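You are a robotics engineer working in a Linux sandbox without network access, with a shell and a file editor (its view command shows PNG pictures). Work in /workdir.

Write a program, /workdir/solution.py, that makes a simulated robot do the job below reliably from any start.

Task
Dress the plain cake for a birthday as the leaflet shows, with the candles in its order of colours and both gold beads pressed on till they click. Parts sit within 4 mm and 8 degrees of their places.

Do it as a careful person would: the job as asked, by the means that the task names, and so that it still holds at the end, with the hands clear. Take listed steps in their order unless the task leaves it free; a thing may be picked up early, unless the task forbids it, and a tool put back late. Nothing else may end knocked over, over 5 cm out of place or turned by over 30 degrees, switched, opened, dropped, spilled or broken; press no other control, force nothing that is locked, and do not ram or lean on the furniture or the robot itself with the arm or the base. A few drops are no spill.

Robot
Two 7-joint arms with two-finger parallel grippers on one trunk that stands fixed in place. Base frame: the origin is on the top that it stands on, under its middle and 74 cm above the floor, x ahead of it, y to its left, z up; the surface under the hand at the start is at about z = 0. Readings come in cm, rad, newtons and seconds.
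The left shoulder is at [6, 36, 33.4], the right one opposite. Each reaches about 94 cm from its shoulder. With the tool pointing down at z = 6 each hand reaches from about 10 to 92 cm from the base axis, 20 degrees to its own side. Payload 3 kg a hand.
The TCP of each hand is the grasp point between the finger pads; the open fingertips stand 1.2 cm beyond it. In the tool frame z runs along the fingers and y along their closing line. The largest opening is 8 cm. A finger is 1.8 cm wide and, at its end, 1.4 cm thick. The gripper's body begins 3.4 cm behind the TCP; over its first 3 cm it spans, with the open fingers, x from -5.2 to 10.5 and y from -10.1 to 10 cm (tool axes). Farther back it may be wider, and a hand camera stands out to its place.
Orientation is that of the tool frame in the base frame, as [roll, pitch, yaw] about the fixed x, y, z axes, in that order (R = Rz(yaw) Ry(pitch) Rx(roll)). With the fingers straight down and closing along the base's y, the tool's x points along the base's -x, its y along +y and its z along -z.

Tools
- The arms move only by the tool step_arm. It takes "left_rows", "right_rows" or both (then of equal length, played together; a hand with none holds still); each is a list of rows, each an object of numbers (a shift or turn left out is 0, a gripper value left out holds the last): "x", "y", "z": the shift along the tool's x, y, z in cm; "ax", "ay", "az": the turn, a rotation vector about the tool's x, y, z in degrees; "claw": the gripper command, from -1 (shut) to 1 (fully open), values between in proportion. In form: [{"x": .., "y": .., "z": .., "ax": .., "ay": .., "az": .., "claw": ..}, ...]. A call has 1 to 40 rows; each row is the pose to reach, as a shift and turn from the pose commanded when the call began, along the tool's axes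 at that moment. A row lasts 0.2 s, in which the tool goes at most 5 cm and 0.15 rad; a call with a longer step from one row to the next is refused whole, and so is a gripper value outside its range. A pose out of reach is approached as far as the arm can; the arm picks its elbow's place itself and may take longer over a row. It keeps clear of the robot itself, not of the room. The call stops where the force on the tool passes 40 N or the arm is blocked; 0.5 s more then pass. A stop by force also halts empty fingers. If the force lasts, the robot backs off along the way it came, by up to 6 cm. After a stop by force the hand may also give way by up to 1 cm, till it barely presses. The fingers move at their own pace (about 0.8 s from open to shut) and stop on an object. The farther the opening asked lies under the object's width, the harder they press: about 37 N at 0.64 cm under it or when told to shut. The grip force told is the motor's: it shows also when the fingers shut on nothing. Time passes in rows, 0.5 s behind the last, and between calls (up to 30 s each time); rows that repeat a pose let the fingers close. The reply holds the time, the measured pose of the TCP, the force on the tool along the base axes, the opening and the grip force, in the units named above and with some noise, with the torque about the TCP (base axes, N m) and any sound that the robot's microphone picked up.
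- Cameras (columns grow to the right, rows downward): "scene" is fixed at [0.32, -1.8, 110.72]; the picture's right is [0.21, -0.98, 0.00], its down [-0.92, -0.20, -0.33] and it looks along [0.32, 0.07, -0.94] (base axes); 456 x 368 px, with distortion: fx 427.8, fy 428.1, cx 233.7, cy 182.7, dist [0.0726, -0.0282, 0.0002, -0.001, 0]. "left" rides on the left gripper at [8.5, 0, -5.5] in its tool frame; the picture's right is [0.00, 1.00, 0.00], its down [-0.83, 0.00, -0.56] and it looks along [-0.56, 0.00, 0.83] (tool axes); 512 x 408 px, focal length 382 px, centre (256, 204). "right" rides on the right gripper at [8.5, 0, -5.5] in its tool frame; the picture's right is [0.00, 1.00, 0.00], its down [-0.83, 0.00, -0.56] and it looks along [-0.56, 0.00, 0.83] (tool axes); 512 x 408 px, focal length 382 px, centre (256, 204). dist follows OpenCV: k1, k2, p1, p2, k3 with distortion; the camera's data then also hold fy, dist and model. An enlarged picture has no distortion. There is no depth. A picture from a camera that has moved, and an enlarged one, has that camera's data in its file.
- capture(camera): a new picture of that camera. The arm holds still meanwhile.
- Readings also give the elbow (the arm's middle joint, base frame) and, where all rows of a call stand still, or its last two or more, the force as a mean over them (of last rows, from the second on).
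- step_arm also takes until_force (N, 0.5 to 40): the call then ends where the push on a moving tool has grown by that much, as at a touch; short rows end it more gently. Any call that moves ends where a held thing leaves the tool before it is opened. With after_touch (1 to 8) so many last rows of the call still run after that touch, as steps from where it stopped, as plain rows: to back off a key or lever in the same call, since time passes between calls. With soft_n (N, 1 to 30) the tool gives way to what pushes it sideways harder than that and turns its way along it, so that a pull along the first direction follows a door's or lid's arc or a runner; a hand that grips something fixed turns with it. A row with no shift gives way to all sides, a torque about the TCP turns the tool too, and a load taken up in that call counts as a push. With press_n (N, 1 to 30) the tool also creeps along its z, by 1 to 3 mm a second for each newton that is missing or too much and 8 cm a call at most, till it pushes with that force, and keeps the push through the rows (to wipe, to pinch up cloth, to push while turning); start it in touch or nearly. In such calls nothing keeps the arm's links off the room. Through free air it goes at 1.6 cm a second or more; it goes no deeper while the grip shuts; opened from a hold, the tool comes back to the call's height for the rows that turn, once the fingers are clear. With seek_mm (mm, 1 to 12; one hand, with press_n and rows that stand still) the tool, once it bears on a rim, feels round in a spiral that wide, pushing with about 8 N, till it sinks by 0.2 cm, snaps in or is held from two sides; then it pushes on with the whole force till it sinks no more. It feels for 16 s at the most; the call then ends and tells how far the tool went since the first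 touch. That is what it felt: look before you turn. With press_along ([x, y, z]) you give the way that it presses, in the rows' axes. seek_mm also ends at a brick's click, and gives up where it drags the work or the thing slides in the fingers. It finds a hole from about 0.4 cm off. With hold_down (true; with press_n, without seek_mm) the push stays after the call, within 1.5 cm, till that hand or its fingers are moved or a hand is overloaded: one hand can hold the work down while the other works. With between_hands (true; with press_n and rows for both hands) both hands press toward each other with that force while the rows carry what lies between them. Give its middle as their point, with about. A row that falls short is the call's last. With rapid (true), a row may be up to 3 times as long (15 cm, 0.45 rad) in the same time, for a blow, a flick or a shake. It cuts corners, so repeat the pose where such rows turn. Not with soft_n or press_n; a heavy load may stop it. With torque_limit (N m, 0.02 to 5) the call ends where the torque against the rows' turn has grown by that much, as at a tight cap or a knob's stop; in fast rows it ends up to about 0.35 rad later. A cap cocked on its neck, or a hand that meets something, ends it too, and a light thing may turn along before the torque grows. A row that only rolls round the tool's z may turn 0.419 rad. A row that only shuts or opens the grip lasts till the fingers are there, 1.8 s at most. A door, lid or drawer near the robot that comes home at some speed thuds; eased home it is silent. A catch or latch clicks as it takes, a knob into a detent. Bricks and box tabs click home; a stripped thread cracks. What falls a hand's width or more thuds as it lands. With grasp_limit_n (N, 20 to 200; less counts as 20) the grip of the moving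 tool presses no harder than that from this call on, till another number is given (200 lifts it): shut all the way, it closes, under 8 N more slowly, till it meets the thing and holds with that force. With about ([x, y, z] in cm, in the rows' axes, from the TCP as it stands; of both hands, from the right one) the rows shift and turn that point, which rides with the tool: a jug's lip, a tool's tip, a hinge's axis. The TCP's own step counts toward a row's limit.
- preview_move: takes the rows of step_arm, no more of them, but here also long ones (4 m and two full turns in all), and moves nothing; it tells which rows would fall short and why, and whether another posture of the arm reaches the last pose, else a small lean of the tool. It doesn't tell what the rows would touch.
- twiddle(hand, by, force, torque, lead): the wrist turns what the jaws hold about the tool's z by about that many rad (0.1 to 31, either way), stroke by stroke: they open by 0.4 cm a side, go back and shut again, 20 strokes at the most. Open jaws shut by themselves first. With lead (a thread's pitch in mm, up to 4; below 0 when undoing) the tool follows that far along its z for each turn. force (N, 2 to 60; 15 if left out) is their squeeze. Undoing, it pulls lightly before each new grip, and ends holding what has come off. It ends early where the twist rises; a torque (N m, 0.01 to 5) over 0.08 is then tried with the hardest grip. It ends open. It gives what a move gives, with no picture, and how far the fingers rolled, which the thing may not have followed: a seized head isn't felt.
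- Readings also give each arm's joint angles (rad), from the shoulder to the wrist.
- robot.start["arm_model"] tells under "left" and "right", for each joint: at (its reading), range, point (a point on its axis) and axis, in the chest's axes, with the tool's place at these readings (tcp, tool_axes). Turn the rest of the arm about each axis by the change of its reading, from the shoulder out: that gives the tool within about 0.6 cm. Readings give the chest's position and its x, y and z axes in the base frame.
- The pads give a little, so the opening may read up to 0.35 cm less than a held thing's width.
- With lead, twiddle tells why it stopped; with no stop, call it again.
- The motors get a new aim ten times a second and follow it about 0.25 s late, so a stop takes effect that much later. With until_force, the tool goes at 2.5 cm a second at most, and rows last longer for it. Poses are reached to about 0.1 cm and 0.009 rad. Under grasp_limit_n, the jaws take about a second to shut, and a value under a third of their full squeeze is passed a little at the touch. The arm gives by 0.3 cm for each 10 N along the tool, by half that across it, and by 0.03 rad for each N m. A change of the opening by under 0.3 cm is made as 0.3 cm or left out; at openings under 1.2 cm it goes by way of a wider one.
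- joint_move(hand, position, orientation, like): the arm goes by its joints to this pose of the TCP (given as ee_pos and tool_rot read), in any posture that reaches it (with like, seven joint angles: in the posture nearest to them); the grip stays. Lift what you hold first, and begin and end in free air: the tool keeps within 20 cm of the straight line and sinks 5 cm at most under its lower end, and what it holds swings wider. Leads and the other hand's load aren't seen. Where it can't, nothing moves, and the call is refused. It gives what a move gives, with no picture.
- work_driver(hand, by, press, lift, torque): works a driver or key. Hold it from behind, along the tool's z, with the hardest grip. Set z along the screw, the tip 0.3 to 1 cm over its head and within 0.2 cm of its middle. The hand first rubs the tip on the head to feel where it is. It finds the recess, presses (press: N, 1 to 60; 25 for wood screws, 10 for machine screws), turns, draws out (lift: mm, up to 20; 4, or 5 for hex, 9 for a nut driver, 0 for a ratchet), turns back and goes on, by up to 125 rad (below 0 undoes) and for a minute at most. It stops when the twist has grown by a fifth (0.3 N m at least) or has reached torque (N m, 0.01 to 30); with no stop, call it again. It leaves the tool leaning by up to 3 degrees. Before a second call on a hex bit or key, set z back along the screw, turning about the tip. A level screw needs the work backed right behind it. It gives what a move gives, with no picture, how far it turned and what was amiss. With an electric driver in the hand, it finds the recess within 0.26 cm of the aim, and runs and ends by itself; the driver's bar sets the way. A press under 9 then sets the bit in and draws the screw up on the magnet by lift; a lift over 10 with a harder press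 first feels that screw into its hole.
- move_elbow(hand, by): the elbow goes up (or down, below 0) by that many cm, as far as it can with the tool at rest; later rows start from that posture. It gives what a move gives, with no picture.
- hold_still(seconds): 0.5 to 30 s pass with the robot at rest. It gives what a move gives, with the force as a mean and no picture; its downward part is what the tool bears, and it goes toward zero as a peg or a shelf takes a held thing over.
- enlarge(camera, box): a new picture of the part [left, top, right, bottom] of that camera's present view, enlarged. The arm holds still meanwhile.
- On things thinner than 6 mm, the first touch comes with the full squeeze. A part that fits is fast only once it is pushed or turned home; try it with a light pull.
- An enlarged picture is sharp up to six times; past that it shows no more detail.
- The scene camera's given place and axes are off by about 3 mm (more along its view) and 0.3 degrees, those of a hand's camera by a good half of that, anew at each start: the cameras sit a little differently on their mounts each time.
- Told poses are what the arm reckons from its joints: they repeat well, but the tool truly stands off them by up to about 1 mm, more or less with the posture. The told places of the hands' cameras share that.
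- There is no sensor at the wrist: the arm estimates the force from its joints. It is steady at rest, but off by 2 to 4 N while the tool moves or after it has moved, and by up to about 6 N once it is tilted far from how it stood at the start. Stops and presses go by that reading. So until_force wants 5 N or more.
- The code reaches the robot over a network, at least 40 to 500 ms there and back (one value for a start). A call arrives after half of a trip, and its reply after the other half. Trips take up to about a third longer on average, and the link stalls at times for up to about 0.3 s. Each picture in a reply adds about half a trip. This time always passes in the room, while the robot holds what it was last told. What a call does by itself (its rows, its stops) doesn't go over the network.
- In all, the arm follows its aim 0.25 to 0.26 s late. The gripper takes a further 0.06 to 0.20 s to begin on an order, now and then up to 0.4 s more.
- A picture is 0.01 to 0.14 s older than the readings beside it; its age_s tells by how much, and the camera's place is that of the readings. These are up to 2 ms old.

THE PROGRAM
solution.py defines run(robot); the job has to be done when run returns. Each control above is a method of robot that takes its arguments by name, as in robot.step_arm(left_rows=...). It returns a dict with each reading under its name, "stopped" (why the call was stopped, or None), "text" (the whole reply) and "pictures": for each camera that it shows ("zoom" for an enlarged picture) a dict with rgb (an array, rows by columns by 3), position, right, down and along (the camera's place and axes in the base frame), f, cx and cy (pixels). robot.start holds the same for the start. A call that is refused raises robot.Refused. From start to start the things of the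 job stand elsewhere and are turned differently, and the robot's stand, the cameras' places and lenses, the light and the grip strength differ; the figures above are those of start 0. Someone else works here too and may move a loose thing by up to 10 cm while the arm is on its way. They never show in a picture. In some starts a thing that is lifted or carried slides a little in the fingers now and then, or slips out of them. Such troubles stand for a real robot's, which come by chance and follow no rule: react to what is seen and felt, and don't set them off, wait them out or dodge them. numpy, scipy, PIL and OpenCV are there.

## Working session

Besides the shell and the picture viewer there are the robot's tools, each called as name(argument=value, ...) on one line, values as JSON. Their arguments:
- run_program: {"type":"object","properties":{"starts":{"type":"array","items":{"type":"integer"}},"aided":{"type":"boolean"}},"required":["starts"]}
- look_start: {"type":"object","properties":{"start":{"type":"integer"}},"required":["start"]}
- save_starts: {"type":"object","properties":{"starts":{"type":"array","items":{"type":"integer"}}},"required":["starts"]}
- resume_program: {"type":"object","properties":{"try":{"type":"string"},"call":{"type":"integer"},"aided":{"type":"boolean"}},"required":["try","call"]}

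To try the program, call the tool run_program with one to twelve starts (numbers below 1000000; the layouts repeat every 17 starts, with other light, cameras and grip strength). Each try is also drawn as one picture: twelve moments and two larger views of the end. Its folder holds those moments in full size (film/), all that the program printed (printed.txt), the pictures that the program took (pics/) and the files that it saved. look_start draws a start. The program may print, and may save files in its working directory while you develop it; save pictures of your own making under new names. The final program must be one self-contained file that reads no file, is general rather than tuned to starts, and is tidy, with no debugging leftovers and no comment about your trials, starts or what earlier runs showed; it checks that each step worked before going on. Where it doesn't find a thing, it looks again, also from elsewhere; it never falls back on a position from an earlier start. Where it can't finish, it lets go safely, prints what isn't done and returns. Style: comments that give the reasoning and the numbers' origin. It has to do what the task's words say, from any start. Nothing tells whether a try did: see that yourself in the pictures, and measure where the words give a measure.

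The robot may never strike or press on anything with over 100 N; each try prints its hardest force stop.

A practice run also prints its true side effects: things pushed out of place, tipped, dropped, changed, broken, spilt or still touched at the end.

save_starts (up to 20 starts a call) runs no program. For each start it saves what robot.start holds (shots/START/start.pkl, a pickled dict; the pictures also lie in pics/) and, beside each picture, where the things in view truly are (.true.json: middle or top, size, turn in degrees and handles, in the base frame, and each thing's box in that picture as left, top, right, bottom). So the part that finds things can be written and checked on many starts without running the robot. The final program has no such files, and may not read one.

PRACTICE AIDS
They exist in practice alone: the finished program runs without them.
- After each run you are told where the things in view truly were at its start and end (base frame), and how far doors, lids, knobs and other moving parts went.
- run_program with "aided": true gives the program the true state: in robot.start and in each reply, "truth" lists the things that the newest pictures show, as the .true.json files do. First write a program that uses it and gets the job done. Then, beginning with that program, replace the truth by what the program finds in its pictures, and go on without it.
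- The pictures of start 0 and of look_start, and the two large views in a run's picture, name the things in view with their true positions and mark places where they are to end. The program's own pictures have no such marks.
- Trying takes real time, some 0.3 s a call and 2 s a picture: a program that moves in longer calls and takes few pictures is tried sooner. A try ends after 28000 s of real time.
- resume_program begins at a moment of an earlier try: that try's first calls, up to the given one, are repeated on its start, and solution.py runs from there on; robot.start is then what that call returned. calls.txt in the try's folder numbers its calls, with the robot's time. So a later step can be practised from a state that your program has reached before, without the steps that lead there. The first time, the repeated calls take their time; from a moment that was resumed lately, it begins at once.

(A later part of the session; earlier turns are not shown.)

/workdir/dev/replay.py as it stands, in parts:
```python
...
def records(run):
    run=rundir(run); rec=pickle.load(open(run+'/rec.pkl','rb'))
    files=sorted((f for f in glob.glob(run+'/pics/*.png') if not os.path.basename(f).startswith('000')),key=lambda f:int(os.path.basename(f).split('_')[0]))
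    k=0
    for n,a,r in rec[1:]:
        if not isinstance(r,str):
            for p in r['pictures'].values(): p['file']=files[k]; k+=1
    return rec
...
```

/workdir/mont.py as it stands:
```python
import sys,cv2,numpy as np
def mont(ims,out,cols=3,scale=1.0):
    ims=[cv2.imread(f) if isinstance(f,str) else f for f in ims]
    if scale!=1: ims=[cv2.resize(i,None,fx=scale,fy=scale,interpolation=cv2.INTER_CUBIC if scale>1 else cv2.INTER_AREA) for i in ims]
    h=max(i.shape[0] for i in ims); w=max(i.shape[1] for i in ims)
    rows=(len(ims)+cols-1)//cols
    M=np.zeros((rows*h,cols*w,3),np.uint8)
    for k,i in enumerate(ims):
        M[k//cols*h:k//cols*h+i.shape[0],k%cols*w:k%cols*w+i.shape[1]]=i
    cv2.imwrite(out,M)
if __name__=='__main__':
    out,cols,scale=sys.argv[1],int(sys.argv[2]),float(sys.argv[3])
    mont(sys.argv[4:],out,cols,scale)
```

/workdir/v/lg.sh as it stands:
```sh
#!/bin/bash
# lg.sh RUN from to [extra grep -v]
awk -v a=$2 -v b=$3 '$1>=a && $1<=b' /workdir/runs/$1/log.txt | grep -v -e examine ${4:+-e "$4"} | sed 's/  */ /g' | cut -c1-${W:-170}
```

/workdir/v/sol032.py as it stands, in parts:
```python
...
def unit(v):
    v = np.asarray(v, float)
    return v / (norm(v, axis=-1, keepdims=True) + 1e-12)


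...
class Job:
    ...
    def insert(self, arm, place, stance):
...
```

```bash
cd /workdir; cat dev/pic.py; python3 dev/pic.py 032_start15 131 135 143 145
```

```text
"""python3 dev/pic.py RUN call call ... -> v/p.png"""
import sys; sys.path.insert(0,'/workdir')
from dev.replay import *
rec=records(sys.argv[1]); ims=[]
for c in sys.argv[2:]:
    c=int(c)
    for p in rec[c][2]['pictures'].values():
        im=cv2.imread(p['file']); k=(3 if len(sys.argv)>6 else 2)
        im=cv2.resize(im,(1280//k,1020//k),interpolation=cv2.INTER_AREA); cv2.putText(im,str(c),(4,16),0,0.6,(0,0,255),2); ims.append(im)
while len(ims)%k: ims.append(0*ims[0])
cv2.imwrite('/workdir/v/p.png',np.vstack([np.hstack(ims[i:i+k]) for i in range(0,len(ims),k)]))
```

View /workdir/v/p.png

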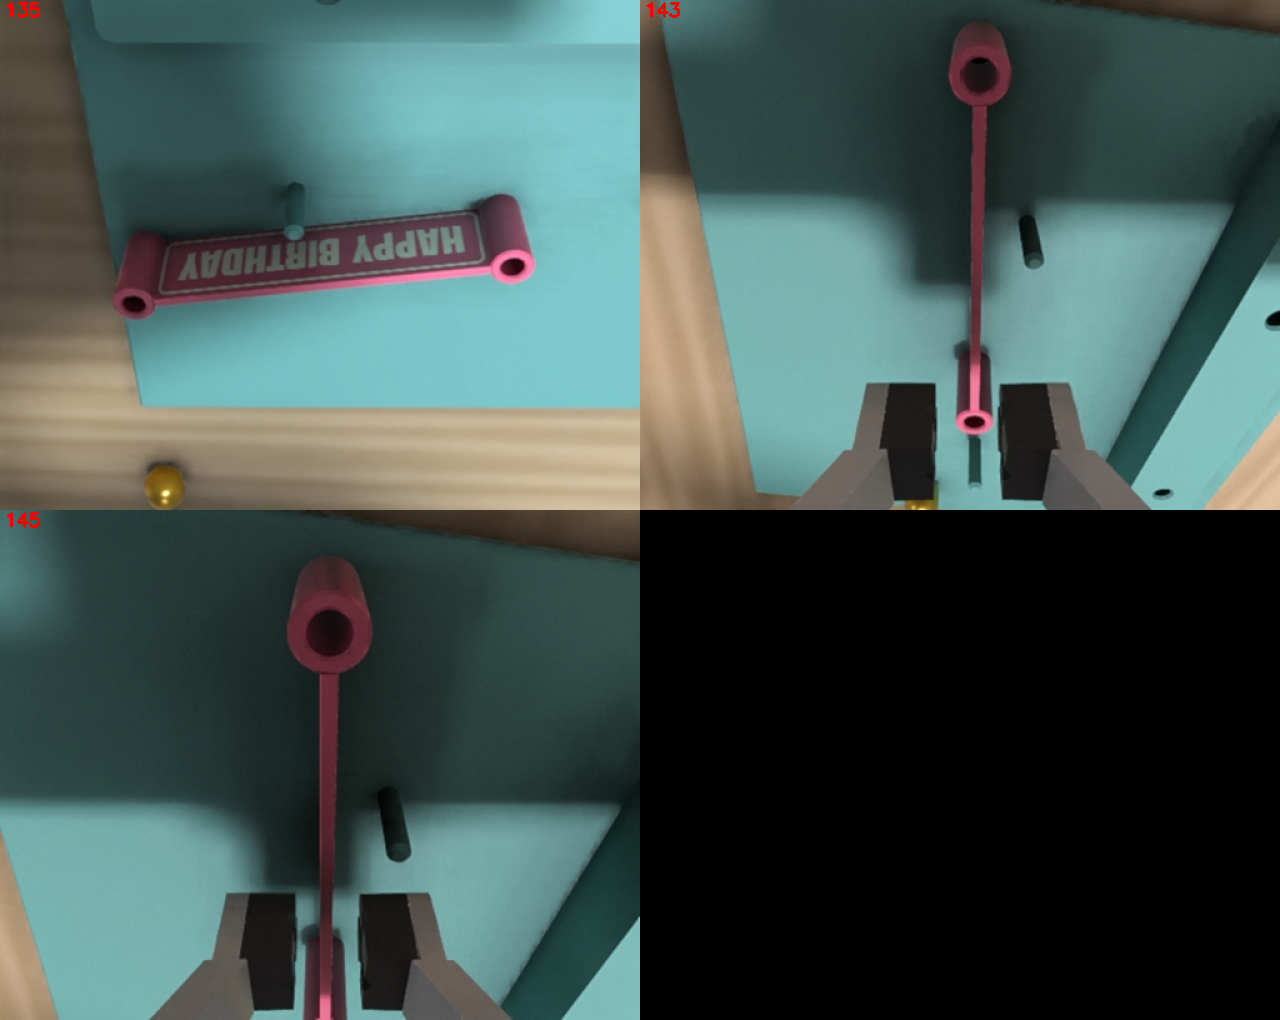

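```bash
cd /workdir; cat > v/t10.py <<'E'
import sys; sys.path.insert(0,'/workdir'); sys.path.insert(0,'/workdir/dev')
from lib import *
from dev.replay import records
rec=records('032_start15')
def ray(c,px):
    p=list(rec[c][2]['pictures'].values())[0]; h,w=cv2.imread(p['file']).shape[:2]
    u,v=px[0]*w/640,px[1]*h/510
    d=np.array(p['along'])+np.array(p['right'])*(u-p['cx'])/p['f']+np.array(p['down'])*(v-p['cy'])/p['f']
    return np.array(p['position']),unit(d)
def tri(rs):
    A=sum(np.eye(3)-np.outer(d,d) for _,d in rs); b=sum((np.eye(3)-np.outer(d,d))@o for o,d in rs); return np.linalg.solve(A,b)
print(tri([ray(135,(294,232)),ray(143,(1034-640,262)),ray(145,(399,852-510))]))
print(tri([ray(135,(296,188)),ray(143,(1028-640,220)),ray(145,(390,796-510))]))
E
python3 v/t10.py; grep -n "=====" runs/032_start9/log.txt | cut -c1-70 | sed -n 6,20p;  v/lg.sh 032_start9 300 700 'go_look\|see_load\|follow' | grep -A200 "holder 1" | head -90
```

```text
[ 33.524 -13.367   3.299]
[ 33.559 -13.355   1.074]
127: 262   425   35 fill ===== holder 3
157: 322   532   41 fill ===== holder 2
186: 379   645   47 fill ===== holder 4
247: 500   872   65 fill ===== holder 1
319: 623  1112   83 fill ===== holder 5
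355: 674  1226  108 fill ===== green candle
369: 702  1277  111 fill ===== yellow candle
383: 729  1324  113 fill ===== blue candle
397: 759  1381  119 fill ===== red candle
438: 790  1443  122 fill ===== holder 5
502: 842  1562  146 fill ===== holder 5
 500 872 65 fill ===== holder 1
 500 872 65 pick holder
 500 872 65 study holder [26.06 19.07 1.37] t45 s0.63 e4.6
 506 886 66 TROUBLE in study the holder is no longer where it was
 510 891 67 pick holder
 510 891 67 study holder [27.06 16.4 1.17] t99 s0.77 e5.4
 519 908 68 study -> [26.87 16.46 1.14] t100 s0.75 e10.7 err [-0.13 0.06 0.04] t100
 519 908 68 picking -> None
 519 908 68 TROUBLE in pick there is no way to take the holder
 519 908 68 pick holder
 519 908 68 study holder [26.87 16.46 1.14] t100 s0.75 e10.7
 531 929 69 study -> [26.88 16.46 1.14] t100 s0.75 e10.5 err [-0.12 0.06 0.04] t100
 531 929 69 picking -> None
 539 947 70 TROUBLE in pick the holder has moved
 539 947 70 pick holder
 539 947 70 study holder [26.87 16.42 1.14] t101 s0.77 e5.7
 551 968 71 study -> [26.87 16.47 1.14] t101 s0.75 e10.4 err [-0.13 0.07 0.04] t100
 551 968 71 picking -> None
 558 984 72 shut_on -> 2.32 of 2.79
 561 990 72 lay_down right [ 25.3 -44.7 2.1] p25 y-126
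 562 993 73 STOPPED joint_move stopped (right hand): the held thing left the tool; the commanded pose is now the measured one
 562 993 73 HEARD heard: thud
 562 993 73 TROUBLE in lay_down the right hand has lost hold
 569 999 74 pick holder
 569 999 74 study holder [ 58.46 -27.81 1.24] t102 s0.86 e7.5
 579 1021 75 study -> [ 58.59 -27.83 1.14] t100 s0.82 e10.4 err [-0.01 0.07 0.04] t100
 579 1021 75 picking -> None
 579 1021 75 TROUBLE in pick there is no way to take the holder
 579 1021 75 pick holder
 579 1021 75 study holder [ 58.59 -27.83 1.14] t100 s0.82 e10.4
 589 1040 76 study -> [ 58.57 -27.81 1.13] t100 s0.82 e10.4 err [-0.03 0.09 0.03] t100
 589 1040 76 picking -> None
 589 1040 80 TROUBLE in pick there is no way to take the holder
 589 1040 80 pick holder
 589 1040 80 study holder [30.26 47.47 1.79] t2 s0.83 e7.1
 597 1060 81 study -> [30.07 47.43 1.86] t2 s0.76 e11.6 err [-0.03 0.03 -0.04] t1
 597 1060 82 picking -> left [30.1 47.4 4.5] p31 y67 held [-2.34 0. 3.86] a30 rise [5.88 2.77 6.5 ]
 605 1080 82 shut_on -> 1.56 of 1.64
 608 1084 82 insert left [28.1 -1.7 9.9] p30 y-69
 619 1107 83 push_home -> (np.True_, array([ 0.03, -0. , 0.1 ]), array([-2.1, -2.2, -0.8]))
 623 1112 83 sits -> ('holder 1', np.True_, '[28.15 -1.78 7.26] t0 s0.76 e6.7', array([ 0.01, 0.02, -0.01]), 'err [ 0.05 -0.08 -0.04] t0')
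 623 1112 83 fill ===== holder 5
 623 1112 83 pick holder
 623 1112 83 study holder [ 58.57 -27.81 1.13] t100 s0.82 e10.4
 634 1134 84 study -> [ 58.59 -27.8 1.13] t100 s0.81 e10.4 err [-0.01 0.1 0.03] t100
 634 1134 85 picking -> None
 634 1134 88 TROUBLE in pick there is no way to take the holder
 634 1134 88 pick holder
 634 1134 88 study holder [ 58.59 -27.8 1.13] t100 s0.81 e10.4
 644 1157 89 study -> [ 58.58 -27.82 1.14] t100 s0.81 e10.5 err [-0.02 0.08 0.04] t100
 644 1157 90 picking -> None
 644 1157 94 TROUBLE in pick there is no way to take the holder
 644 1157 94 pick holder
 644 1157 94 study holder [ 58.58 -27.82 1.14] t100 s0.81 e10.5
 654 1180 95 study -> [ 58.57 -27.81 1.13] t100 s0.82 e10.6 err [-0.03 0.09 0.03] t100
 654 1180 95 picking -> None
 654 1180 99 TROUBLE in pick there is no way to take the holder
 654 1180 99 pick holder
 654 1180 99 study holder [ 58.57 -27.81 1.13] t100 s0.82 e10.6
 664 1204 100 study -> [ 58.6 -27.82 1.14] t100 s0.81 e10.2 err [0. 0.08 0.04] t100
 664 1204 100 picking -> None
 664 1204 103 TROUBLE in pick there is no way to take the holder
 664 1204 103 pick holder
 664 1204 103 study holder [ 58.6 -27.82 1.14] t100 s0.81 e10.2
 674 1226 104 study -> [ 58.59 -27.81 1.13] t100 s0.83 e10.5 err [-0.01 0.09 0.03] t100
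 674 1226 104 picking -> None
 674 1226 108 TROUBLE in pick there is no way to take the holder
 674 1226 108 fill ===== green candle
 674 1226 108 pick candle
 674 1226 109 picking -> left [33.5 22.9 5.7] p30 y-78 held [-2.6 0. 4.3] a30 rise [ 3.16 -1.51 3.5 ]
 684 1249 109 shut_on -> 0.98 of 0.94
 687 1254 109 insert left [32.4 4.3 12.8] p30 y-29
 698 1272 110 push_home -> (np.True_, array([-0. , 0.01, 0.11]), array([ 0. , -0.1, -0.5]))
```

```bash
cd /workdir; python3 dev/pic.py 032_start9 519 531 555 557 579 589; v/lg.sh 032_start9 379 500 'go_look' | cut -c1-150 | head -70
```

```text
 379 645 47 follow holder True d [ 0.03 0. -0.05] [31.32 0.48 7.19] t0 s0.80 e6.0 err [-0.08 -0.02 -0.11] t0
 379 645 47 sits -> ('holder 2', np.True_, '[31.32 0.48 7.19] t0 s0.80 e6.0', array([ 0.03, 0. , -0.05]), 'err [-0.08 -0.02 -0.11] t0')
 379 645 47 fill ===== holder 4
 379 645 47 pick holder
 379 645 47 study holder [26.03 19.09 1.35] t45 s0.71 e11.2
 391 667 48 study -> [26.03 19.08 1.35] t45 s0.71 e11.3 err [-0.07 0.08 -0.05] t45
 391 667 49 picking -> None
 396 684 56 follow holder True d [ 0.01 -0.07 -0.01] [26.04 19.02 1.34] t45 s0.75 e6.3 err [-0.06 0.02 -0.06] t45
 398 691 56 follow holder True d [0.02 0.05 0.02] [26.06 19.07 1.37] t45 s0.63 e4.6 err [-0.04 0.07 -0.03] t45
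 400 696 56 TROUBLE in shut_on the fingers did not close on the holder as planned
 403 702 56 pick holder
 403 702 56 study holder [29.81 41.76 2.52] t1 s0.83 e7.2
 412 720 57 study -> [29.58 41.67 2.58] t1 s0.81 e12.1 err [-0.12 -0.03 -0.12] t0
 412 720 59 picking -> left [29.6 41.8 4.8] p30 y122 held [-1.94 0. 3.56] a30 rise [0. 0. 4.5]
 417 731 59 follow holder True d [0.09 0.05 0.03] [29.66 41.72 2.61] t1 s0.82 e7.5 err [-0.04 0.02 -0.09] t0
 419 734 59 follow holder True d [-0. -0.01 0. ] [29.66 41.71 2.61] t0 s0.80 e7.4 err [-0.04 0.01 -0.09] t0
 421 738 59 shut_on -> 1.56 of 1.64
 424 743 59 insert left [31.2 8. 9.4] p30 y31
 426 745 60 REFUSED joint_move it found no way there; nothing moved
 427 745 60 REFUSED joint_move it found no way there; nothing moved
 429 748 60 REFUSED joint_move it found no way there; nothing moved
 432 751 60 REFUSED joint_move it found no way there; nothing moved
 437 760 60 see_load -> True s0.69 d[-0.87 0. 0.15] a12.2 err [ 0.6 0.3 -0.59] t0
 437 760 60 follow cake True d [0.07 0. 0.03] [26.34 4.12 7.53] t0 s0.72 e9.2 
 438 763 60 TROUBLE in insert the left hand needs a new plan
 439 764 60 insert left [31.3 7.9 10.1] p42 y1
 442 767 60 see_load -> True s0.73 d[-0.84 0.01 0.12] a12.1 err [ 0.58 0.04 -0.64] t12
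 442 767 60 follow cake True d [-0.01 0.01 0. ] [26.34 4.12 7.53] t0 s0.64 e7.0 
 445 771 61 see_load -> True s0.70 d[-0.83 0. 0.12] a12.1 err [ 0.56 0.06 -0.69] t12
 445 771 61 follow cake True d [-0.02 0. 0.01] [26.32 4.13 7.54] t0 s0.65 e5.1 
 447 778 61 push_home -> (np.True_, array([0.4 , 0. , 0.61]), array([ 3. , -1.2, 5.2]))
 451 783 61 follow holder True d [-0.16 0.01 -0.73] [31.06 7.94 6.54] t1 s0.58 e1.4 err [-1.74 0.24 -2.06] t100
 451 783 61 sits -> ('holder 4', np.False_, '[31.06 7.94 6.54] t1 s0.58 e1.4', array([-0.16, 0.01, -0.73]), 'err [-1.74 0.24 -2.06] t100')
 451 783 61 TROUBLE in insert it is not seen to sit right
 451 783 61 pick holder
 451 783 61 study holder [31.06 7.94 6.54] t1 s0.58 e1.4
 457 791 62 study -> [32.83 7.74 8.64] t100 s0.75 e9.6 err [0.03 0.04 0.04] t100
 457 791 63 picking -> left [31.7 7.6 9.8] p23 y-167 held [-0.4 0. 1.03] a80 rise [0. 0. 3.5]
 462 803 63 follow holder True d [-0.08 -0.01 0.08] [32.75 7.73 8.73] t100 s0.65 e4.8 err [-0.05 0.03 0.13] t100
 464 806 63 follow holder True d [-0. -0.01 -0.01] [32.75 7.72 8.72] t100 s0.69 e5.5 err [-0.05 0.02 0.12] t100
 466 810 63 shut_on -> 0.36 of 0.48
 469 814 63 hand_over left
 476 830 64 see_load -> True s0.82 d[-0.02 0.01 -0.01] a0.1 err [0.01 0.02 0.03] t39
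 477 830 64 follow holder True d [-0.06 0.03 0.02] [43.25 -1.36 50.45] t40 s0.67 e4.4 err [-0.05 0.04 0.05] t39
 479 835 64 follow holder True d [ 0.03 0.1 -0. ] [43.28 -1.25 50.45] t40 s0.49 e1.8 err [-0.02 0.15 0.05] t39
 481 840 64 shut_on -> 1.54 of 1.64
 486 849 64 insert right [31.3 8. 9.5] p30 y-129
 489 855 64 see_load -> True s0.65 d[ 0.16 -0. 0.23] a6.3 err [-0.19 -0.14 -0.14] t1
 489 855 64 follow cake True d [-0.05 -0.01 -0.02] [26.27 4.12 7.52] t0 s0.71 e9.0 
 492 859 65 see_load -> True s0.64 d[ 0.16 -0. 0.11] a2.3 err [-0.2 -0.12 -0.04] t4
 492 859 65 follow cake True d [-0. -0. 0.02] [26.26 4.11 7.54] t0 s0.64 e6.9 
 494 861 65 see_load -> True s0.68 d[ 0.12 -0. 0.25] a6.2 err [-0.22 -0.15 -0.09] t1
 494 861 65 follow cake True d [ 0.01 -0.01 -0.01] [26.27 4.11 7.52] t0 s0.64 e6.9 
 496 868 65 STOPPED step_arm stopped in row 7 (right hand): the force on the tool changed by as much as was asked; the commanded pose now lies on the 
 496 868 65 push_home -> (np.True_, array([0.03, 0.01, 0.67]), array([-0.8, 1. , 0.9]))
 500 872 65 follow holder True d [-0.03 -0.03 0.01] [31.12 7.91 7.26] t0 s0.62 e3.1 err [-0.08 0.01 -0.04] t0
 500 872 65 sits -> ('holder 4', np.True_, '[31.12 7.91 7.26] t0 s0.62 e3.1', array([-0.03, -0.03, 0.01]), 'err [-0.08 0.01 -0.04] t0')
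 500 872 65 fill ===== holder 1
 500 872 65 pick holder
 500 872 65 study holder [26.06 19.07 1.37] t45 s0.63 e4.6
```

View /workdir/v/p.png

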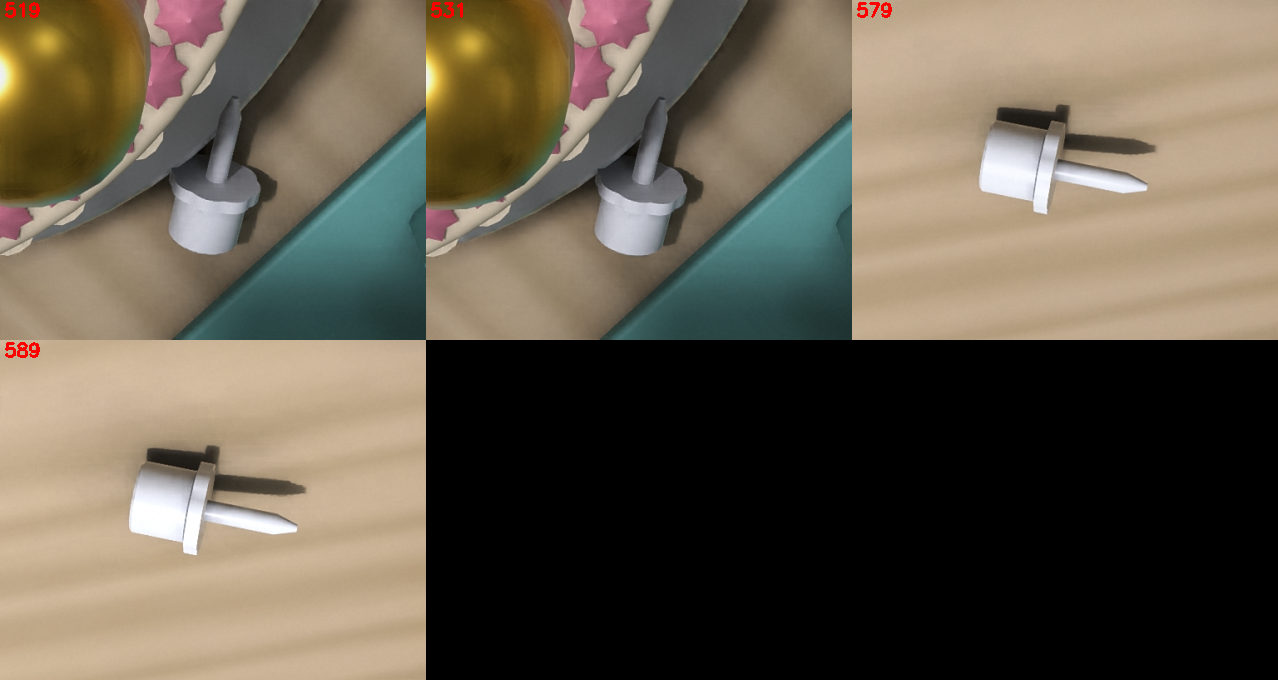

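```bash
cd /workdir; grep -n "=====" runs/032_start10/log.txt | cut -c1-60 | sed -n 8,20p | sed 's/  */ /g' | tr '\n' ';'; echo; awk '/===== holder 1/{f=1} f' runs/032_start10/log.txt | grep -v -e go_look -e examine -e follow | sed 's/  */ /g' | cut -c1-140 | head -48
```

```text
178: 360 508 46 fill ===== holder 4;203: 410 591 51 fill ===== holder 1;280: 605 893 74 fill ===== holder 5;305: 655 980 78 fill ===== green candle;319: 684 1020 81 fill ===== yellow candle;332: 711 1070 91 fill ===== blue candle;346: 744 1118 95 fill ===== purple candle;400: 791 1197 99 fill ===== holder 1;507: 976 1518 143 fill ===== holder 1;
 410 591 51 fill ===== holder 1
 410 591 51 pick holder
 410 591 51 study holder [40.26 31.16 2.54] t0 s0.72 e5.6
 419 606 52 study -> [40.16 31.25 2.57] t1 s0.81 e11.5 err [-0.14 -0.15 -0.13] t0
 419 606 53 picking -> right [40.3 31.2 4.8] p30 y-25 held [-1.94 0. 3.56] a30 rise [0. 0. 3.5]
 430 626 53 shut_on -> 1.57 of 1.64
 433 630 53 insert right [29.8 3.2 9.4] p30 y113
 436 634 54 see_load -> True s0.61 d[-0.53 -0.01 -0.2 ] a14.4 err [-0.36 0.47 -0.25] t1
 437 636 54 TROUBLE in insert the right hand needs a new plan
 438 637 54 lay_down right [47.2 32. 2.1] p21 y30
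 442 646 54 STOPPED step_arm stopped in row 8 (right hand): the force on the tool changed by as much as was asked; the commanded pose now li
 445 650 54 pick holder
 445 650 54 study holder [27.6 27.95 1.86] t100 s0.76 e11.4
 459 672 55 study -> [27.58 27.92 1.85] t100 s0.77 e11.5 err [-0.12 -0.08 -0.05] t100
 459 672 56 picking -> None
 467 684 57 shut_on -> 2.24 of 2.37
 470 688 57 lay_down right [ 47.9 -45.4 1.7] p14 y-20
 471 688 58 REFUSED joint_move it found no way there; nothing moved
 481 706 58 pick holder
 481 706 58 study holder [49.03 33.12 1.52] t65 s0.61 e2.7
 490 721 59 study -> [47.48 32.18 1.14] t100 s0.75 e10.9 err [-0.12 -0.12 0.04] t100
 490 721 60 picking -> left [48.1 32.8 1.8] p0 y-135 held [0.9 0. 0.37] a100 rise [0. 0. 3.5]
 498 732 60 shut_on -> 0.38 of 0.48
 501 735 61 lay_down left [48.2 33.5 1.9] p0 y-30
 508 748 61 pick holder
 508 748 61 study holder [48.97 32.99 1.24] t100 s0.00 e0.0
 514 757 61 study -> [48.98 32.77 1.14] t100 s0.73 e9.2 err [-0.02 -0.13 0.04] t100
 514 757 63 picking -> left [48.2 33.2 1.9] p0 y-29 held [0.9 0. 0.47] a100 rise [0. 0. 3.5]
 522 768 63 shut_on -> 0.38 of 0.48
 525 771 63 lay_down left [48.5 33.8 2. ] p0 y-60
 532 783 63 pick holder
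 532 783 63 study holder [49.02 32.97 1.21] t100 s0.00 e0.0
 538 789 64 study -> [48.85 32.79 1.14] t100 s0.76 e10.2 err [-0.05 -0.21 0.04] t100
 538 789 65 picking -> left [48.4 33.6 1.9] p0 y-59 held [0.9 0. 0.47] a100 rise [0. 0. 3.5]
 546 801 65 shut_on -> 0.35 of 0.48
 549 804 66 lay_down left [48.1 33. 2. ] p0 y-0
 556 816 66 pick holder
 556 816 66 study holder [48.99 32.97 1.24] t100 s0.00 e0.0
 562 823 67 study -> [49.06 33.14 1.14] t101 s0.72 e9.3 err [-0.04 -0.06 0.04] t100
 562 823 68 picking -> left [48.3 33.2 1.8] p11 y-2 held [1.03 0. 0.5 ] a90 rise [0. 0. 3.5]
 570 834 68 shut_on -> 0.38 of 0.48
 573 838 69 lay_down left [48.4 32.6 1.9] p10 y30
 580 849 69 pick holder
 580 849 69 study holder [ 48.99 -44.95 1.25] t100 s0.00 e0.0
 588 860 69 study -> [ 48.68 -44.97 1.14] t100 s0.72 e9.4 err [-0.02 -0.07 0.04] t100
 588 860 74 picking -> None
 596 879 74 shut_on -> 0.35 of 0.58
 598 882 74 lay_down right [ 48.9 -44.2 1.9] p4 y104
```

```bash
cd /workdir; awk '/===== bead on the right/{f=1} f' runs/032_start11/log.txt | grep -v -e examine | sed 's/  */ /g' | cut -c1-140 | head -22; echo; awk '/===== banner/{f=1} f' runs/032_start11/log.txt | grep -v -e examine -e go_look | sed 's/  */ /g' | cut -c1-140 | head -34
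```

```text
 286 408 44 fill ===== bead on the right pole
 286 408 44 pick bead
 286 408 44 study bead [42.65 -9.03 0.85] t180 s0.00 e0.0
 289 412 44 go_look -> left [ 40.7 -12.5 13.7] p34 y-120
 296 424 44 go_look -> right [ 40.1 -13.6 13.2] p6 y60
 297 424 44 study -> [42.66 -9.03 0.85] t180 s0.00 e0.0 err [-0.04 0.07 -0.05] t180
 297 424 46 picking -> right [42.2 -9. 2.1] p0 y-4 held [-0.5 0. 0.35] a180 rise [0. 0. 4.5]
 303 434 46 follow bead True d [-0.05 -0.07 -0.03] [42.6 -9.1 0.82] t180 s0.71 e3.1 err [-0.1 -0. -0.08] t180
 305 436 46 follow bead True d [-0. -0. 0.03] [42.6 -9.1 0.84] t180 s0.72 e3.3 err [-0.1 -0. -0.06] t180
 307 439 46 shut_on -> 1.44 of 1.71
 310 443 47 lay_down right [ 45.5 -45.2 2.2] p0 y20
 319 458 47 pick bead
 319 458 47 study bead [ 46.04 -45.05 1.05] t180 s0.00 e0.0
 321 462 47 go_look -> right [ 47. -48.9 13.9] p34 y-75
 324 466 48 go_look -> right [ 45.9 -39.8 13.2] p6 y-90
 325 466 48 study -> [ 45.97 -45.11 0.86] t180 s0.00 e0.0 err [-0.13 -0.01 -0.14] t180
 325 466 50 picking -> right [ 46. -45.2 1.9] p40 y-62 held [-0.02 0. 0.23] a140 rise [0. 0. 3.5]
 329 473 50 follow bead True d [-0.04 0.03 -0. ] [ 45.93 -45.08 0.85] t180 s0.67 e2.9 err [-0.17 0.02 -0.15] t180
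 331 475 50 follow bead True d [ 0.01 0.03 -0.01] [ 45.95 -45.05 0.84] t180 s0.73 e3.4 err [-0.15 0.05 -0.16] t180
 333 478 50 shut_on -> 1.54 of 1.71
 336 482 50 lay_down right [ 25. -45.8 1.7] p16 y90
 338 485 50 REFUSED joint_move it found no way there; nothing moved

 122 159 23 fill ===== banner
 122 159 23 pick banner
 122 159 23 study banner [ 27.4 -15.96 1.76] t15 s0.88 e64.8
 129 172 26 study -> [ 27.73 -16.13 2.21] t2 s0.57 e60.1 err [-0.17 -0.03 -0.09] t0
 129 172 27 picking -> right [ 28. -15.7 3.8] p11 y61 held [-0.06 0. 3.17] a10 rise [0. 0. 3.5]
 132 177 27 follow banner True d [0.03 0.04 0.03] [ 27.76 -16.09 2.24] t3 s0.83 e45.7 err [-0.14 0.01 -0.06] t0
 134 180 27 follow banner True d [-0.01 0. 0.03] [ 27.76 -16.09 2.27] t3 s0.80 e36.4 err [-0.14 0.01 -0.03] t0
 136 184 27 shut_on -> 0.24 of 0.30
 139 187 27 insert right [33.8 4.1 18.9] p10 y90
 145 196 28 see_load -> True s0.75 d[0.12 0.01 1.11] a8.9 err [-0.02 -0.22 -1.11] t2
 145 196 28 follow pole True d [0.06 0.04 0.01] [34.06 9.45 12.68] t0 s0.73 e7.6 err [-0.04 -0.05 -0.02] t0
 145 196 28 follow pole True d [ 0.06 0.03 -0. ] [34.05 -2.56 12.67] t0 s0.66 e3.7 err [-0.05 -0.06 -0.03] t0
 147 201 28 see_load -> True s0.74 d[0.14 0.01 1.29] a10.2 err [-0.1 -0.39 -1.31] t2
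 147 201 28 follow pole True d [-0.02 -0.04 0.01] [34.04 9.41 12.69] t0 s0.76 e9.5 err [-0.06 -0.09 -0.01] t0
 147 201 28 follow pole True d [-0.02 -0.02 0.02] [34.04 -2.58 12.69] t0 s0.65 e4.4 err [-0.06 -0.08 -0.01] t0
 148 202 28 TROUBLE in insert the right hand needs a new plan
 149 204 28 insert right [34. 3.7 20.5] p1 y90
 154 210 29 see_load -> True s0.57 d[0.26 0.01 1.5 ] a13.1 err [-0.02 -0.21 -1.57] t12
 154 210 29 follow pole True d [0.04 0.06 0. ] [34.04 9.47 12.68] t0 s0.78 e9.1 err [-0.06 -0.03 -0.02] t0
 154 210 29 follow pole True d [ 0.05 -0. -0. ] [34.04 -2.59 12.67] t0 s0.75 e4.0 err [-0.06 -0.09 -0.03] t0
 156 215 30 see_load -> True s0.55 d[0.3 0.04 1.71] a14.7 err [-0.13 -0.25 -1.82] t12
 156 215 30 follow pole True d [-0.01 -0.02 -0. ] [34.03 9.45 12.68] t0 s0.77 e9.9 err [-0.07 -0.05 -0.02] t0
 156 215 30 follow pole True d [-0.01 0.01 0.01] [34.03 -2.58 12.68] t0 s0.74 e4.3 err [-0.07 -0.08 -0.02] t0
 159 219 30 see_load -> True s0.46 d[-0.99 0.07 3.2 ] a7.7 err ?
 161 222 30 TROUBLE in insert the right hand needs a new plan
 162 223 30 insert right [34. 2.7 22.4] p18 y-90
 166 231 31 see_load -> True s0.61 d[-0.84 0.02 2.05] a5.5 err [-0.01 -0.34 -2.28] t6
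 166 231 31 follow pole True d [ 0.03 -0.01 -0.01] [34.03 9.4 12.67] t0 s0.60 e2.7 err [-0.07 -0.1 -0.03] t0
 166 231 31 follow pole True d [ 0.05 -0.09 0.01] [34.04 -2.68 12.68] t0 s0.59 e4.0 err [-0.06 -0.18 -0.02] t0
 168 235 32 see_load -> True s0.71 d[0.1 0.01 1.69] a9.9 err [-0.03 0.41 -1.63] t6
 168 235 32 follow pole True d [ 0.03 -0.02 0. ] [34.06 9.37 12.67] t0 s0.58 e2.2 err [-0.04 -0.13 -0.03] t0
 168 235 32 follow pole True d [ 0.02 -0.01 0.02] [34.06 -2.69 12.7 ] t0 s0.59 e4.6 err [-0.04 -0.19 0. ] t0
 169 237 32 TROUBLE in insert the right hand needs a new plan
 170 238 32 lay_down right [ 46.3 -44.8 5. ] p1 y30
```

```bash
cd /workdir; v/lg.sh 032_start11 338 375 | cut -c1-140 | head -20; echo; awk '/===== holder 4/{f=1} f' runs/032_start14/log.txt | grep -v -e examine -e go_look -e "follow cake"| sed 's/  */ /g' | cut -c1-150 | head -64
```

```text
 338 485 50 REFUSED joint_move it found no way there; nothing moved
 346 498 50 pick bead
 346 498 50 study bead [ 25.08 -45.05 1. ] t124 s0.00 e0.0
 348 503 50 go_look -> right [ 29. -45. 13.8] p34 y0
 351 509 50 go_look -> right [ 30.9 -55.4 15.9] p16 y120
 352 509 50 study -> [ 24.95 -45.03 0.91] t124 s0.00 e0.0 err [-0.15 0.07 0.01] t124
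 352 509 51 picking -> right [ 25. -44.8 1.8] p44 y86 held [0.34 0. 0.93] a80 rise [ 3.17 -1.48 3.5 ]
 358 522 51 follow bead False d [0. 0. 0.] [ 24.95 -45.03 0.91] t124 s0.00 e0.0 err ?
 359 523 51 TROUBLE in pick the bead has moved
 359 523 51 pick bead
 359 523 51 study bead [ 24.95 -45.03 0.91] t124 s0.00 e0.0
 362 531 52 go_look -> right [ 28.9 -45.1 13.7] p34 y0
 365 537 52 go_look -> right [ 31. -55.4 15.9] p16 y120
 366 537 52 study -> [ 24.94 -45.05 0.91] t124 s0.00 e0.0 err [-0.16 0.05 0.01] t124
 366 537 52 picking -> left [ 25. -44.9 1.8] p44 y86 held [0.34 0. 0.93] a80 rise [ 3.17 -1.48 3.5 ]
 375 558 55 follow bead False d [0. 0. 0.] [ 24.94 -45.05 0.91] t124 s0.00 e0.0 err ?

 336 496 40 fill ===== holder 4
 336 496 40 pick holder
 336 496 40 study holder [45.11 28.79 2.53] t1 s0.78 e6.7
 346 515 42 study -> [45.04 28.7 2.58] t1 s0.75 e10.1 err [-0.06 -0.1 -0.12] t0
 346 515 42 picking -> left [45.1 28.7 4.8] p30 y-27 held [-1.94 0. 3.56] a30 rise [0. 0. 3.5]
 350 522 42 follow holder True d [0.03 0.1 0.03] [45.07 28.8 2.6 ] t0 s0.68 e5.1 err [-0.03 -0. -0.1 ] t0
 352 524 42 follow holder True d [ 0. 0.02 -0. ] [45.08 28.82 2.6 ] t0 s0.55 e3.0 err [-0.02 0.02 -0.1 ] t0
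 354 528 42 shut_on -> 1.55 of 1.64
 357 532 42 insert left [22.6 -4.9 9.5] p30 y-124
 362 539 43 see_load -> True s0.64 d[-0.94 0. 0.2 ] a11.2 err [-0.38 -0.59 -0.68] t0
 365 543 43 see_load -> True s0.65 d[-0.9 0. 0.15] a11.8 err [-0.3 -0.45 -0.76] t11
 367 545 44 see_load -> True s0.66 d[-0.88 0. 0.13] a12.1 err [-0.3 -0.47 -0.79] t12
 369 547 44 TROUBLE in insert the left hand needs a new plan
 370 548 44 insert left [22.6 -4.9 10.1] p42 y146
 373 552 44 see_load -> True s0.49 d[-0.86 0.01 0.12] a12.1 err [-0.43 0.29 -0.67] t12
 376 557 45 see_load -> True s0.50 d[-0.85 0.01 0.11] a12.2 err [-0.42 0.23 -0.69] t12
 378 563 45 STOPPED step_arm stopped in row 5 (left hand): the force on the tool passed its limit at 47 N (the readings are from after the stop); the 
 378 563 45 push_home -> (np.False_, array([-0.11, 0.09, 1.1 ]), array([1. , 1. , 1.8]))
 380 566 45 TROUBLE in insert it did not go in
 381 567 45 insert left [22.6 -4.9 10.1] p42 y-124
 382 567 45 REFUSED joint_move it found no way there; nothing moved
 384 569 45 REFUSED joint_move it found no way there; nothing moved
 387 574 45 see_load -> True s0.65 d[-0.8 0. -0.03] a14.8 err [-0.34 -0.47 -0.6 ] t9
 389 576 45 TROUBLE in insert the left hand fell short
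 390 578 45 lay_down left [ 25. -42.6 2.1] p22 y-82
 399 595 45 pick holder
 399 595 45 study holder [26.75 41.12 1.98] t158 s0.71 e3.6
 407 611 47 study -> [26.55 41.2 1.99] t170 s0.56 e5.5 err [-0.15 -0.1 0.09] t180
 407 611 47 picking -> left [26.3 41.1 3.9] p30 y23 held [0.05 0. 0.08] a140 rise [4.37 1.08 4.5 ]
 411 620 47 follow holder True d [0.12 0.07 0.04] [26.67 41.26 2.02] t170 s0.73 e3.5 err [-0.03 -0.04 0.12] t180
 413 623 48 follow holder True d [-0.03 -0. -0.07] [26.64 41.26 1.95] t170 s0.60 e2.4 err [-0.06 -0.04 0.05] t180
 415 627 48 shut_on -> 0.40 of 0.48
 418 631 48 hand_over left
 426 646 48 see_load -> True s0.64 d[-0.22 0.01 0.01] a10.2 err [ 0.03 -0.09 0.17] t71
 427 646 48 follow holder True d [-0.09 0.1 -0.09] [44.34 -1.69 50.97] t71 s0.72 e5.7 err [-0.06 0.01 0.07] t71
 429 650 48 follow holder True d [ 0.05 0.1 -0.04] [44.39 -1.59 50.93] t71 s0.69 e5.1 err [-0.01 0.11 0.03] t71
 431 654 48 shut_on -> 1.55 of 1.64
 436 663 48 insert right [23. -4.6 9.7] p0 y26
 440 670 49 see_load -> True s0.73 d[-0.09 -0.01 -0.04] a0.9 err [ 0.08 0.11 -0.07] t0
 443 673 49 see_load -> True s0.70 d[-0.09 -0.01 -0.03] a0.9 err [ 0.08 0.14 -0.05] t1
 445 679 49 push_home -> (np.True_, array([-0.03, 0. , 0.06]), array([-0.6, 0.8, -1.2]))
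 449 684 49 follow holder True d [-0.01 0.01 -0.02] [22.58 -4.78 7.25] t0 s0.75 e6.3 err [-0.02 0.02 -0.05] t0
 449 684 49 sits -> ('holder 4', np.True_, '[22.58 -4.78 7.25] t0 s0.75 e6.3', array([-0.01, 0.01, -0.02]), 'err [-0.02 0.02 -0.05] t0')
 449 684 49 fill ===== holder 1
 449 684 49 pick holder
 449 684 49 study holder [42.29 37.22 2.55] t1 s0.82 e7.5
 458 700 50 study -> [42.23 37.1 2.58] t1 s0.77 e11.0 err [-0.07 -0.1 -0.12] t0
 458 700 57 picking -> right [42.6 37.3 5.2] p19 y25 held [1.85 0. 4.09] a20 rise [0. 0. 3.5]
 467 724 58 follow holder True d [0.04 0.14 0.1 ] [42.27 37.24 2.68] t0 s0.65 e3.0 err [-0.03 0.04 -0.02] t0
 469 726 58 follow holder True d [0. 0.01 0.01] [42.28 37.25 2.69] t0 s0.65 e1.6 err [-0.02 0.05 -0.01] t0
 471 730 58 shut_on -> 1.55 of 1.64
 474 734 58 insert right [25.1 5.1 9.9] p20 y-14
 480 742 59 see_load -> True s0.65 d[-0.01 -0.01 0.05] a0.8 err [0.01 0.04 0.01] t1
 483 748 59 see_load -> True s0.70 d[-0.01 -0.01 0.05] a0.7 err [ 0.02 0.1 -0.01] t0
 485 749 60 see_load -> True s0.71 d[-0.02 -0.01 0.06] a0.7 err [ 0.05 0.01 -0.03] t0
 488 756 60 push_home -> (np.True_, array([0.02, 0.01, 0.12]), array([-0.4, 0.4, 0.5]))
 492 761 60 follow holder True d [ 0.02 0.04 -0.02] [24.79 5.24 7.26] t0 s0.78 e5.6 err [-0.01 0.04 -0.04] t0
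 492 761 60 sits -> ('holder 1', np.True_, '[24.79 5.24 7.26] t0 s0.78 e5.6', array([ 0.02, 0.04, -0.02]), 'err [-0.01 0.04 -0.04] t0')
 492 761 60 fill ===== holder 5
 492 761 60 pick holder
 492 761 60 study holder [ 25.09 -45.02 1. ] t65 s0.65 e3.3
 499 775 61 study -> [ 25.07 -44.1 1.13] t100 s0.77 e11.4 err [-0.03 -0. 0.03] t100
 499 775 61 picking -> right [ 25. -45.4 2. ] p40 y-93 held [-0.75 0. 0.08] a140 rise [ 3.14 -1.55 3.5 ]
 503 783 61 follow holder True d [ 0.08 0.02 -0.01] [ 25.15 -44.08 1.12] t100 s0.85 e6.8 err [0.05 0.02 0.02] t100
```

```bash
cd /workdir; awk '/===== holder 1/{f=1} f' runs/032_start16/log.txt | grep -v -e examine -e go_look | sed 's/  */ /g' | cut -c1-160 | head -22; awk '/===== red candle/{f=1} f' runs/032_start16/log.txt | grep -v -e examine -e go_look | sed 's/  */ /g' | cut -c1-150 | grep -e holder -e TROUBLE -e "red candle" -e push_home | head -30
```

```text
 484 770 52 fill ===== holder 1
 484 770 52 pick holder
 484 770 52 study holder [33.05 43.29 2.54] t1 s0.78 e6.5
 492 784 53 study -> [32.89 43.15 2.57] t1 s0.81 e12.5 err [-0.11 -0.15 -0.13] t0
 492 784 62 picking -> right [32.8 43.1 4.8] p29 y-148 held [-1.94 0. 3.56] a30 rise [0. 0. 3.5]
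 500 811 63 follow holder True d [0. 0.12 0.02] [32.89 43.27 2.6 ] t1 s0.78 e6.7 err [-0.11 -0.03 -0.1 ] t0
 502 813 63 follow holder True d [ 0.02 0.01 -0.02] [32.92 43.27 2.57] t1 s0.76 e6.6 err [-0.08 -0.03 -0.13] t0
 504 817 63 shut_on -> 1.54 of 1.64
 507 821 63 insert right [34.6 13.9 9.5] p30 y105
 511 827 64 see_load -> True s0.60 d[0. 0. 0.01] a0.5 err [-0.01 -0.03 -0.09] t1
 511 827 64 follow cake True d [-0.04 0.03 0. ] [35.77 7.79 7.53] t0 s0.54 e3.9 
 514 834 64 see_load -> True s0.53 d[-0.01 0. 0.02] a0.4 err [-0. 0.04 -0.04] t1
 514 834 64 follow cake True d [ 0.01 -0.01 -0.03] [35.77 7.78 7.51] t0 s0.59 e2.5 
 516 836 65 see_load -> True s0.59 d[-0.97 0.01 0.29] a10.8 err [-0.28 0.71 -0.77] t1
 516 836 65 follow cake True d [-0. 0.01 -0. ] [35.77 7.79 7.5 ] t0 s0.49 e1.5 
 519 844 65 push_home -> (np.True_, array([-0.09, 0.37, 0.65]), array([-2.5, 1.4, 14.1]))
 523 849 65 follow holder True d [-0. -0.16 -0.21] [34.56 13.71 7.03] t0 s0.68 e2.7 err [ 0.46 -1.99 -1.57] t103
 523 849 65 sits -> ('holder 1', np.True_, '[34.56 13.71 7.03] t0 s0.68 e2.7', array([-0. , -0.16, -0.21]), 'err [ 0.46 -1.99 -1.57] t103')
 523 849 65 fill ===== holder 5
 523 849 65 pick holder
 523 849 65 study holder [34.43 51.38 1.74] t1 s0.79 e6.5
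 532 866 66 study -> [34.31 51.33 1.86] t1 s0.81 e11.4 err [-0.09 -0.07 -0.04] t1
 659 1067 76 fill ===== red candle
 677 1104 78 follow holder False d [0. 0. 0.] [34.61 13.86 7.24] t0 s0.00 e0.0 err [ 0.51 -1.84 -1.36] t103
 678 1105 78 TROUBLE in insert its place is not where it was
 700 1141 86 follow holder True d [ 0.01 -0.05 0. ] [31.22 11.93 7.27] t2 s0.43 e0.3 err [ 0.02 0.03 -0.03] t2
 707 1150 87 TROUBLE in insert the left hand needs a new plan
 761 1247 90 follow holder False d [0. 0. 0.] [31.2 11.98 7.27] t0 s0.00 e0.0 err [0. 0.08 0.77] t1
 762 1249 90 TROUBLE in insert its place is not where it was
 782 1285 96 follow holder False d [0. 0. 0.] [34.69 13.8 7.25] t0 s0.00 e0.0 err [ 0.49 -1.9 -1.35] t103
 783 1287 96 TROUBLE in insert its place is not where it was
 800 1324 100 follow holder False d [0. 0. 0.] [34.67 13.78 7.25] t0 s0.00 e0.0 err [ 0.47 -1.92 -1.35] t103
 802 1328 100 TROUBLE in insert its place is not where it was
 861 1442 106 follow holder True d [ 0.01 -0.3 -0.05] [34.67 13.5 7.2 ] t0 s0.78 e3.1 err [ 0.47 -2.2 -1.4 ] t103
 868 1455 107 push_home -> (np.True_, array([ 0.01, -0. , 0.1 ]), array([ 0. , 0.3, -0.2]))
 872 1460 107 sits -> ('red candle', np.True_, '[34.57 13.32 11.18] t0 s0.68 e2.0', array([-0.1 , -0.18, -0.17]), 'err [-0.03 -0.08 0.08] t0')
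 890 1497 109 follow holder True d [-0.02 -0.01 -0.01] [33.67 1.91 7.24] t0 s0.70 e4.3 err [ 0.07 -0.09 -0.06] t0
 898 1510 109 push_home -> (np.True_, array([-0.06, 0.02, 0.01]), array([ 0.9, -0.6, 1.3]))
 909 1530 110 follow holder True d [-0.04 0.02 -0.12] [29.67 8.24 7.13] t0 s0.44 e1.0 err [-0.03 -0.06 -0.17] t0
 909 1530 110 sits -> ('holder 3', np.True_, '[29.67 8.24 7.13] t0 s0.44 e1.0', array([-0.04, 0.02, -0.12]), 'err [-0.03 -0.06 -0.17] t0')
 909 1530 110 follow holder True d [-0.03 0.01 -0.09] [31.22 11.86 7.16] t0 s0.50 e1.6 err [ 0.02 -0.04 -0.14] t0
 909 1530 110 sits -> ('holder 2', np.True_, '[31.22 11.86 7.16] t0 s0.50 e1.6', array([-0.03, 0.01, -0.09]), 'err [ 0.02 -0.04 -0.14] t0')
 909 1530 110 follow holder False d [0. 0. 0.] [30.65 4.41 7.25] t0 s0.00 e0.0 err [ 0.05 -0.09 -0.05] t0
 909 1530 110 sits -> ('holder 4', False, '[30.65 4.41 7.25] t0 s0.00 e0.0', array([0., 0., 0.]), 'err [ 0.05 -0.09 -0.05] t0')
 909 1530 110 follow holder False d [0. 0. 0.] [34.67 13.8 7.25] t0 s0.00 e0.0 err [ 0.17 -1.6 -1.05] t64
 909 1530 110 sits -> ('holder 1', False, '[34.67 13.8 7.25] t0 s0.00 e0.0', array([0., 0., 0.]), 'err [ 0.17 -1.6 -1.05] t64')
 909 1530 110 follow holder False d [0. 0. 0.] [33.7 1.92 7.25] t0 s0.00 e0.0 err [-0. 0.02 -0.05] t0
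 909 1530 110 sits -> ('holder 5', False, '[33.7 1.92 7.25] t0 s0.00 e0.0', array([0., 0., 0.]), 'err [-0. 0.02 -0.05] t0')
 909 1530 110 sits -> ('red candle', np.True_, '[34.68 13.41 10.96] t0 s0.73 e3.1', array([ 0.02, -0.39, -0.44]), 'err [ 0.08 0.01 -0.14] t0')
 912 1533 110 follow holder False d [0. 0. 0.] [30.65 4.41 7.25] t0 s0.00 e0.0 err [ 0.05 -0.09 -0.05] t0
 912 1533 110 sits -> ('holder 4', False, '[30.65 4.41 7.25] t0 s0.00 e0.0', array([0., 0., 0.]), 'err [ 0.05 -0.09 -0.05] t0')
 912 1533 111 follow holder False d [0. 0. 0.] [34.67 13.8 7.25] t0 s0.00 e0.0 err [ 0.17 -1.6 -1.05] t64
```

```bash
cd /workdir; cat dev/state.py; python3 - <<'E'
import sys; sys.path.insert(0,'/workdir')
from dev.replay import *
ims=[]
for run,c in (('032_start16',516),('032_start16',523),('032_start11',358),('032_start11',145),('032_start14',362),('032_start9',489)):
    p=list(records(run)[c][2]['pictures'].values())[0]; im=cv2.resize(cv2.imread(p['file']),(480,382),interpolation=cv2.INTER_AREA); cv2.putText(im,run[4:]+' %d'%c,(4,16),0,0.6,(0,0,255),2); ims.append(im)
cv2.imwrite('v/p.png',np.vstack([np.hstack(ims[:3]),np.hstack(ims[3:])]))
E
```

```text
from lib import *
KINDS={k.name:k for k in (POLE,BANNER,BEAD,HOLDER,CANDLE)}
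def state(f):
    d=pickle.load(open('/workdir/data/state%s.pkl'%f,'rb')); sc=Scene((0,0,110))
    sc.leaflet=Estimate.about(LEAFLET,d['leaflet'],.1,.01); sc.cake=Thing(Estimate.about(cake_top(),d['cake'],.1,.01)); sc.tray=d['tray']
    sc.boards=dict(zip(BOARDS,d['boards'])); job=Job.__new__(Job); job.scene=sc; job.lay_out(CANDLE_COLOURS)
    for k,c,T,r,pl in d['parts']:
        p=Part(KINDS[k],c,Estimate.about(KINDS[k].shape,T,.1,.01),r); sc.parts.append(p)
        for q in job.places:
            if q.name==pl: q.part,p.place=p,q
    return job
```

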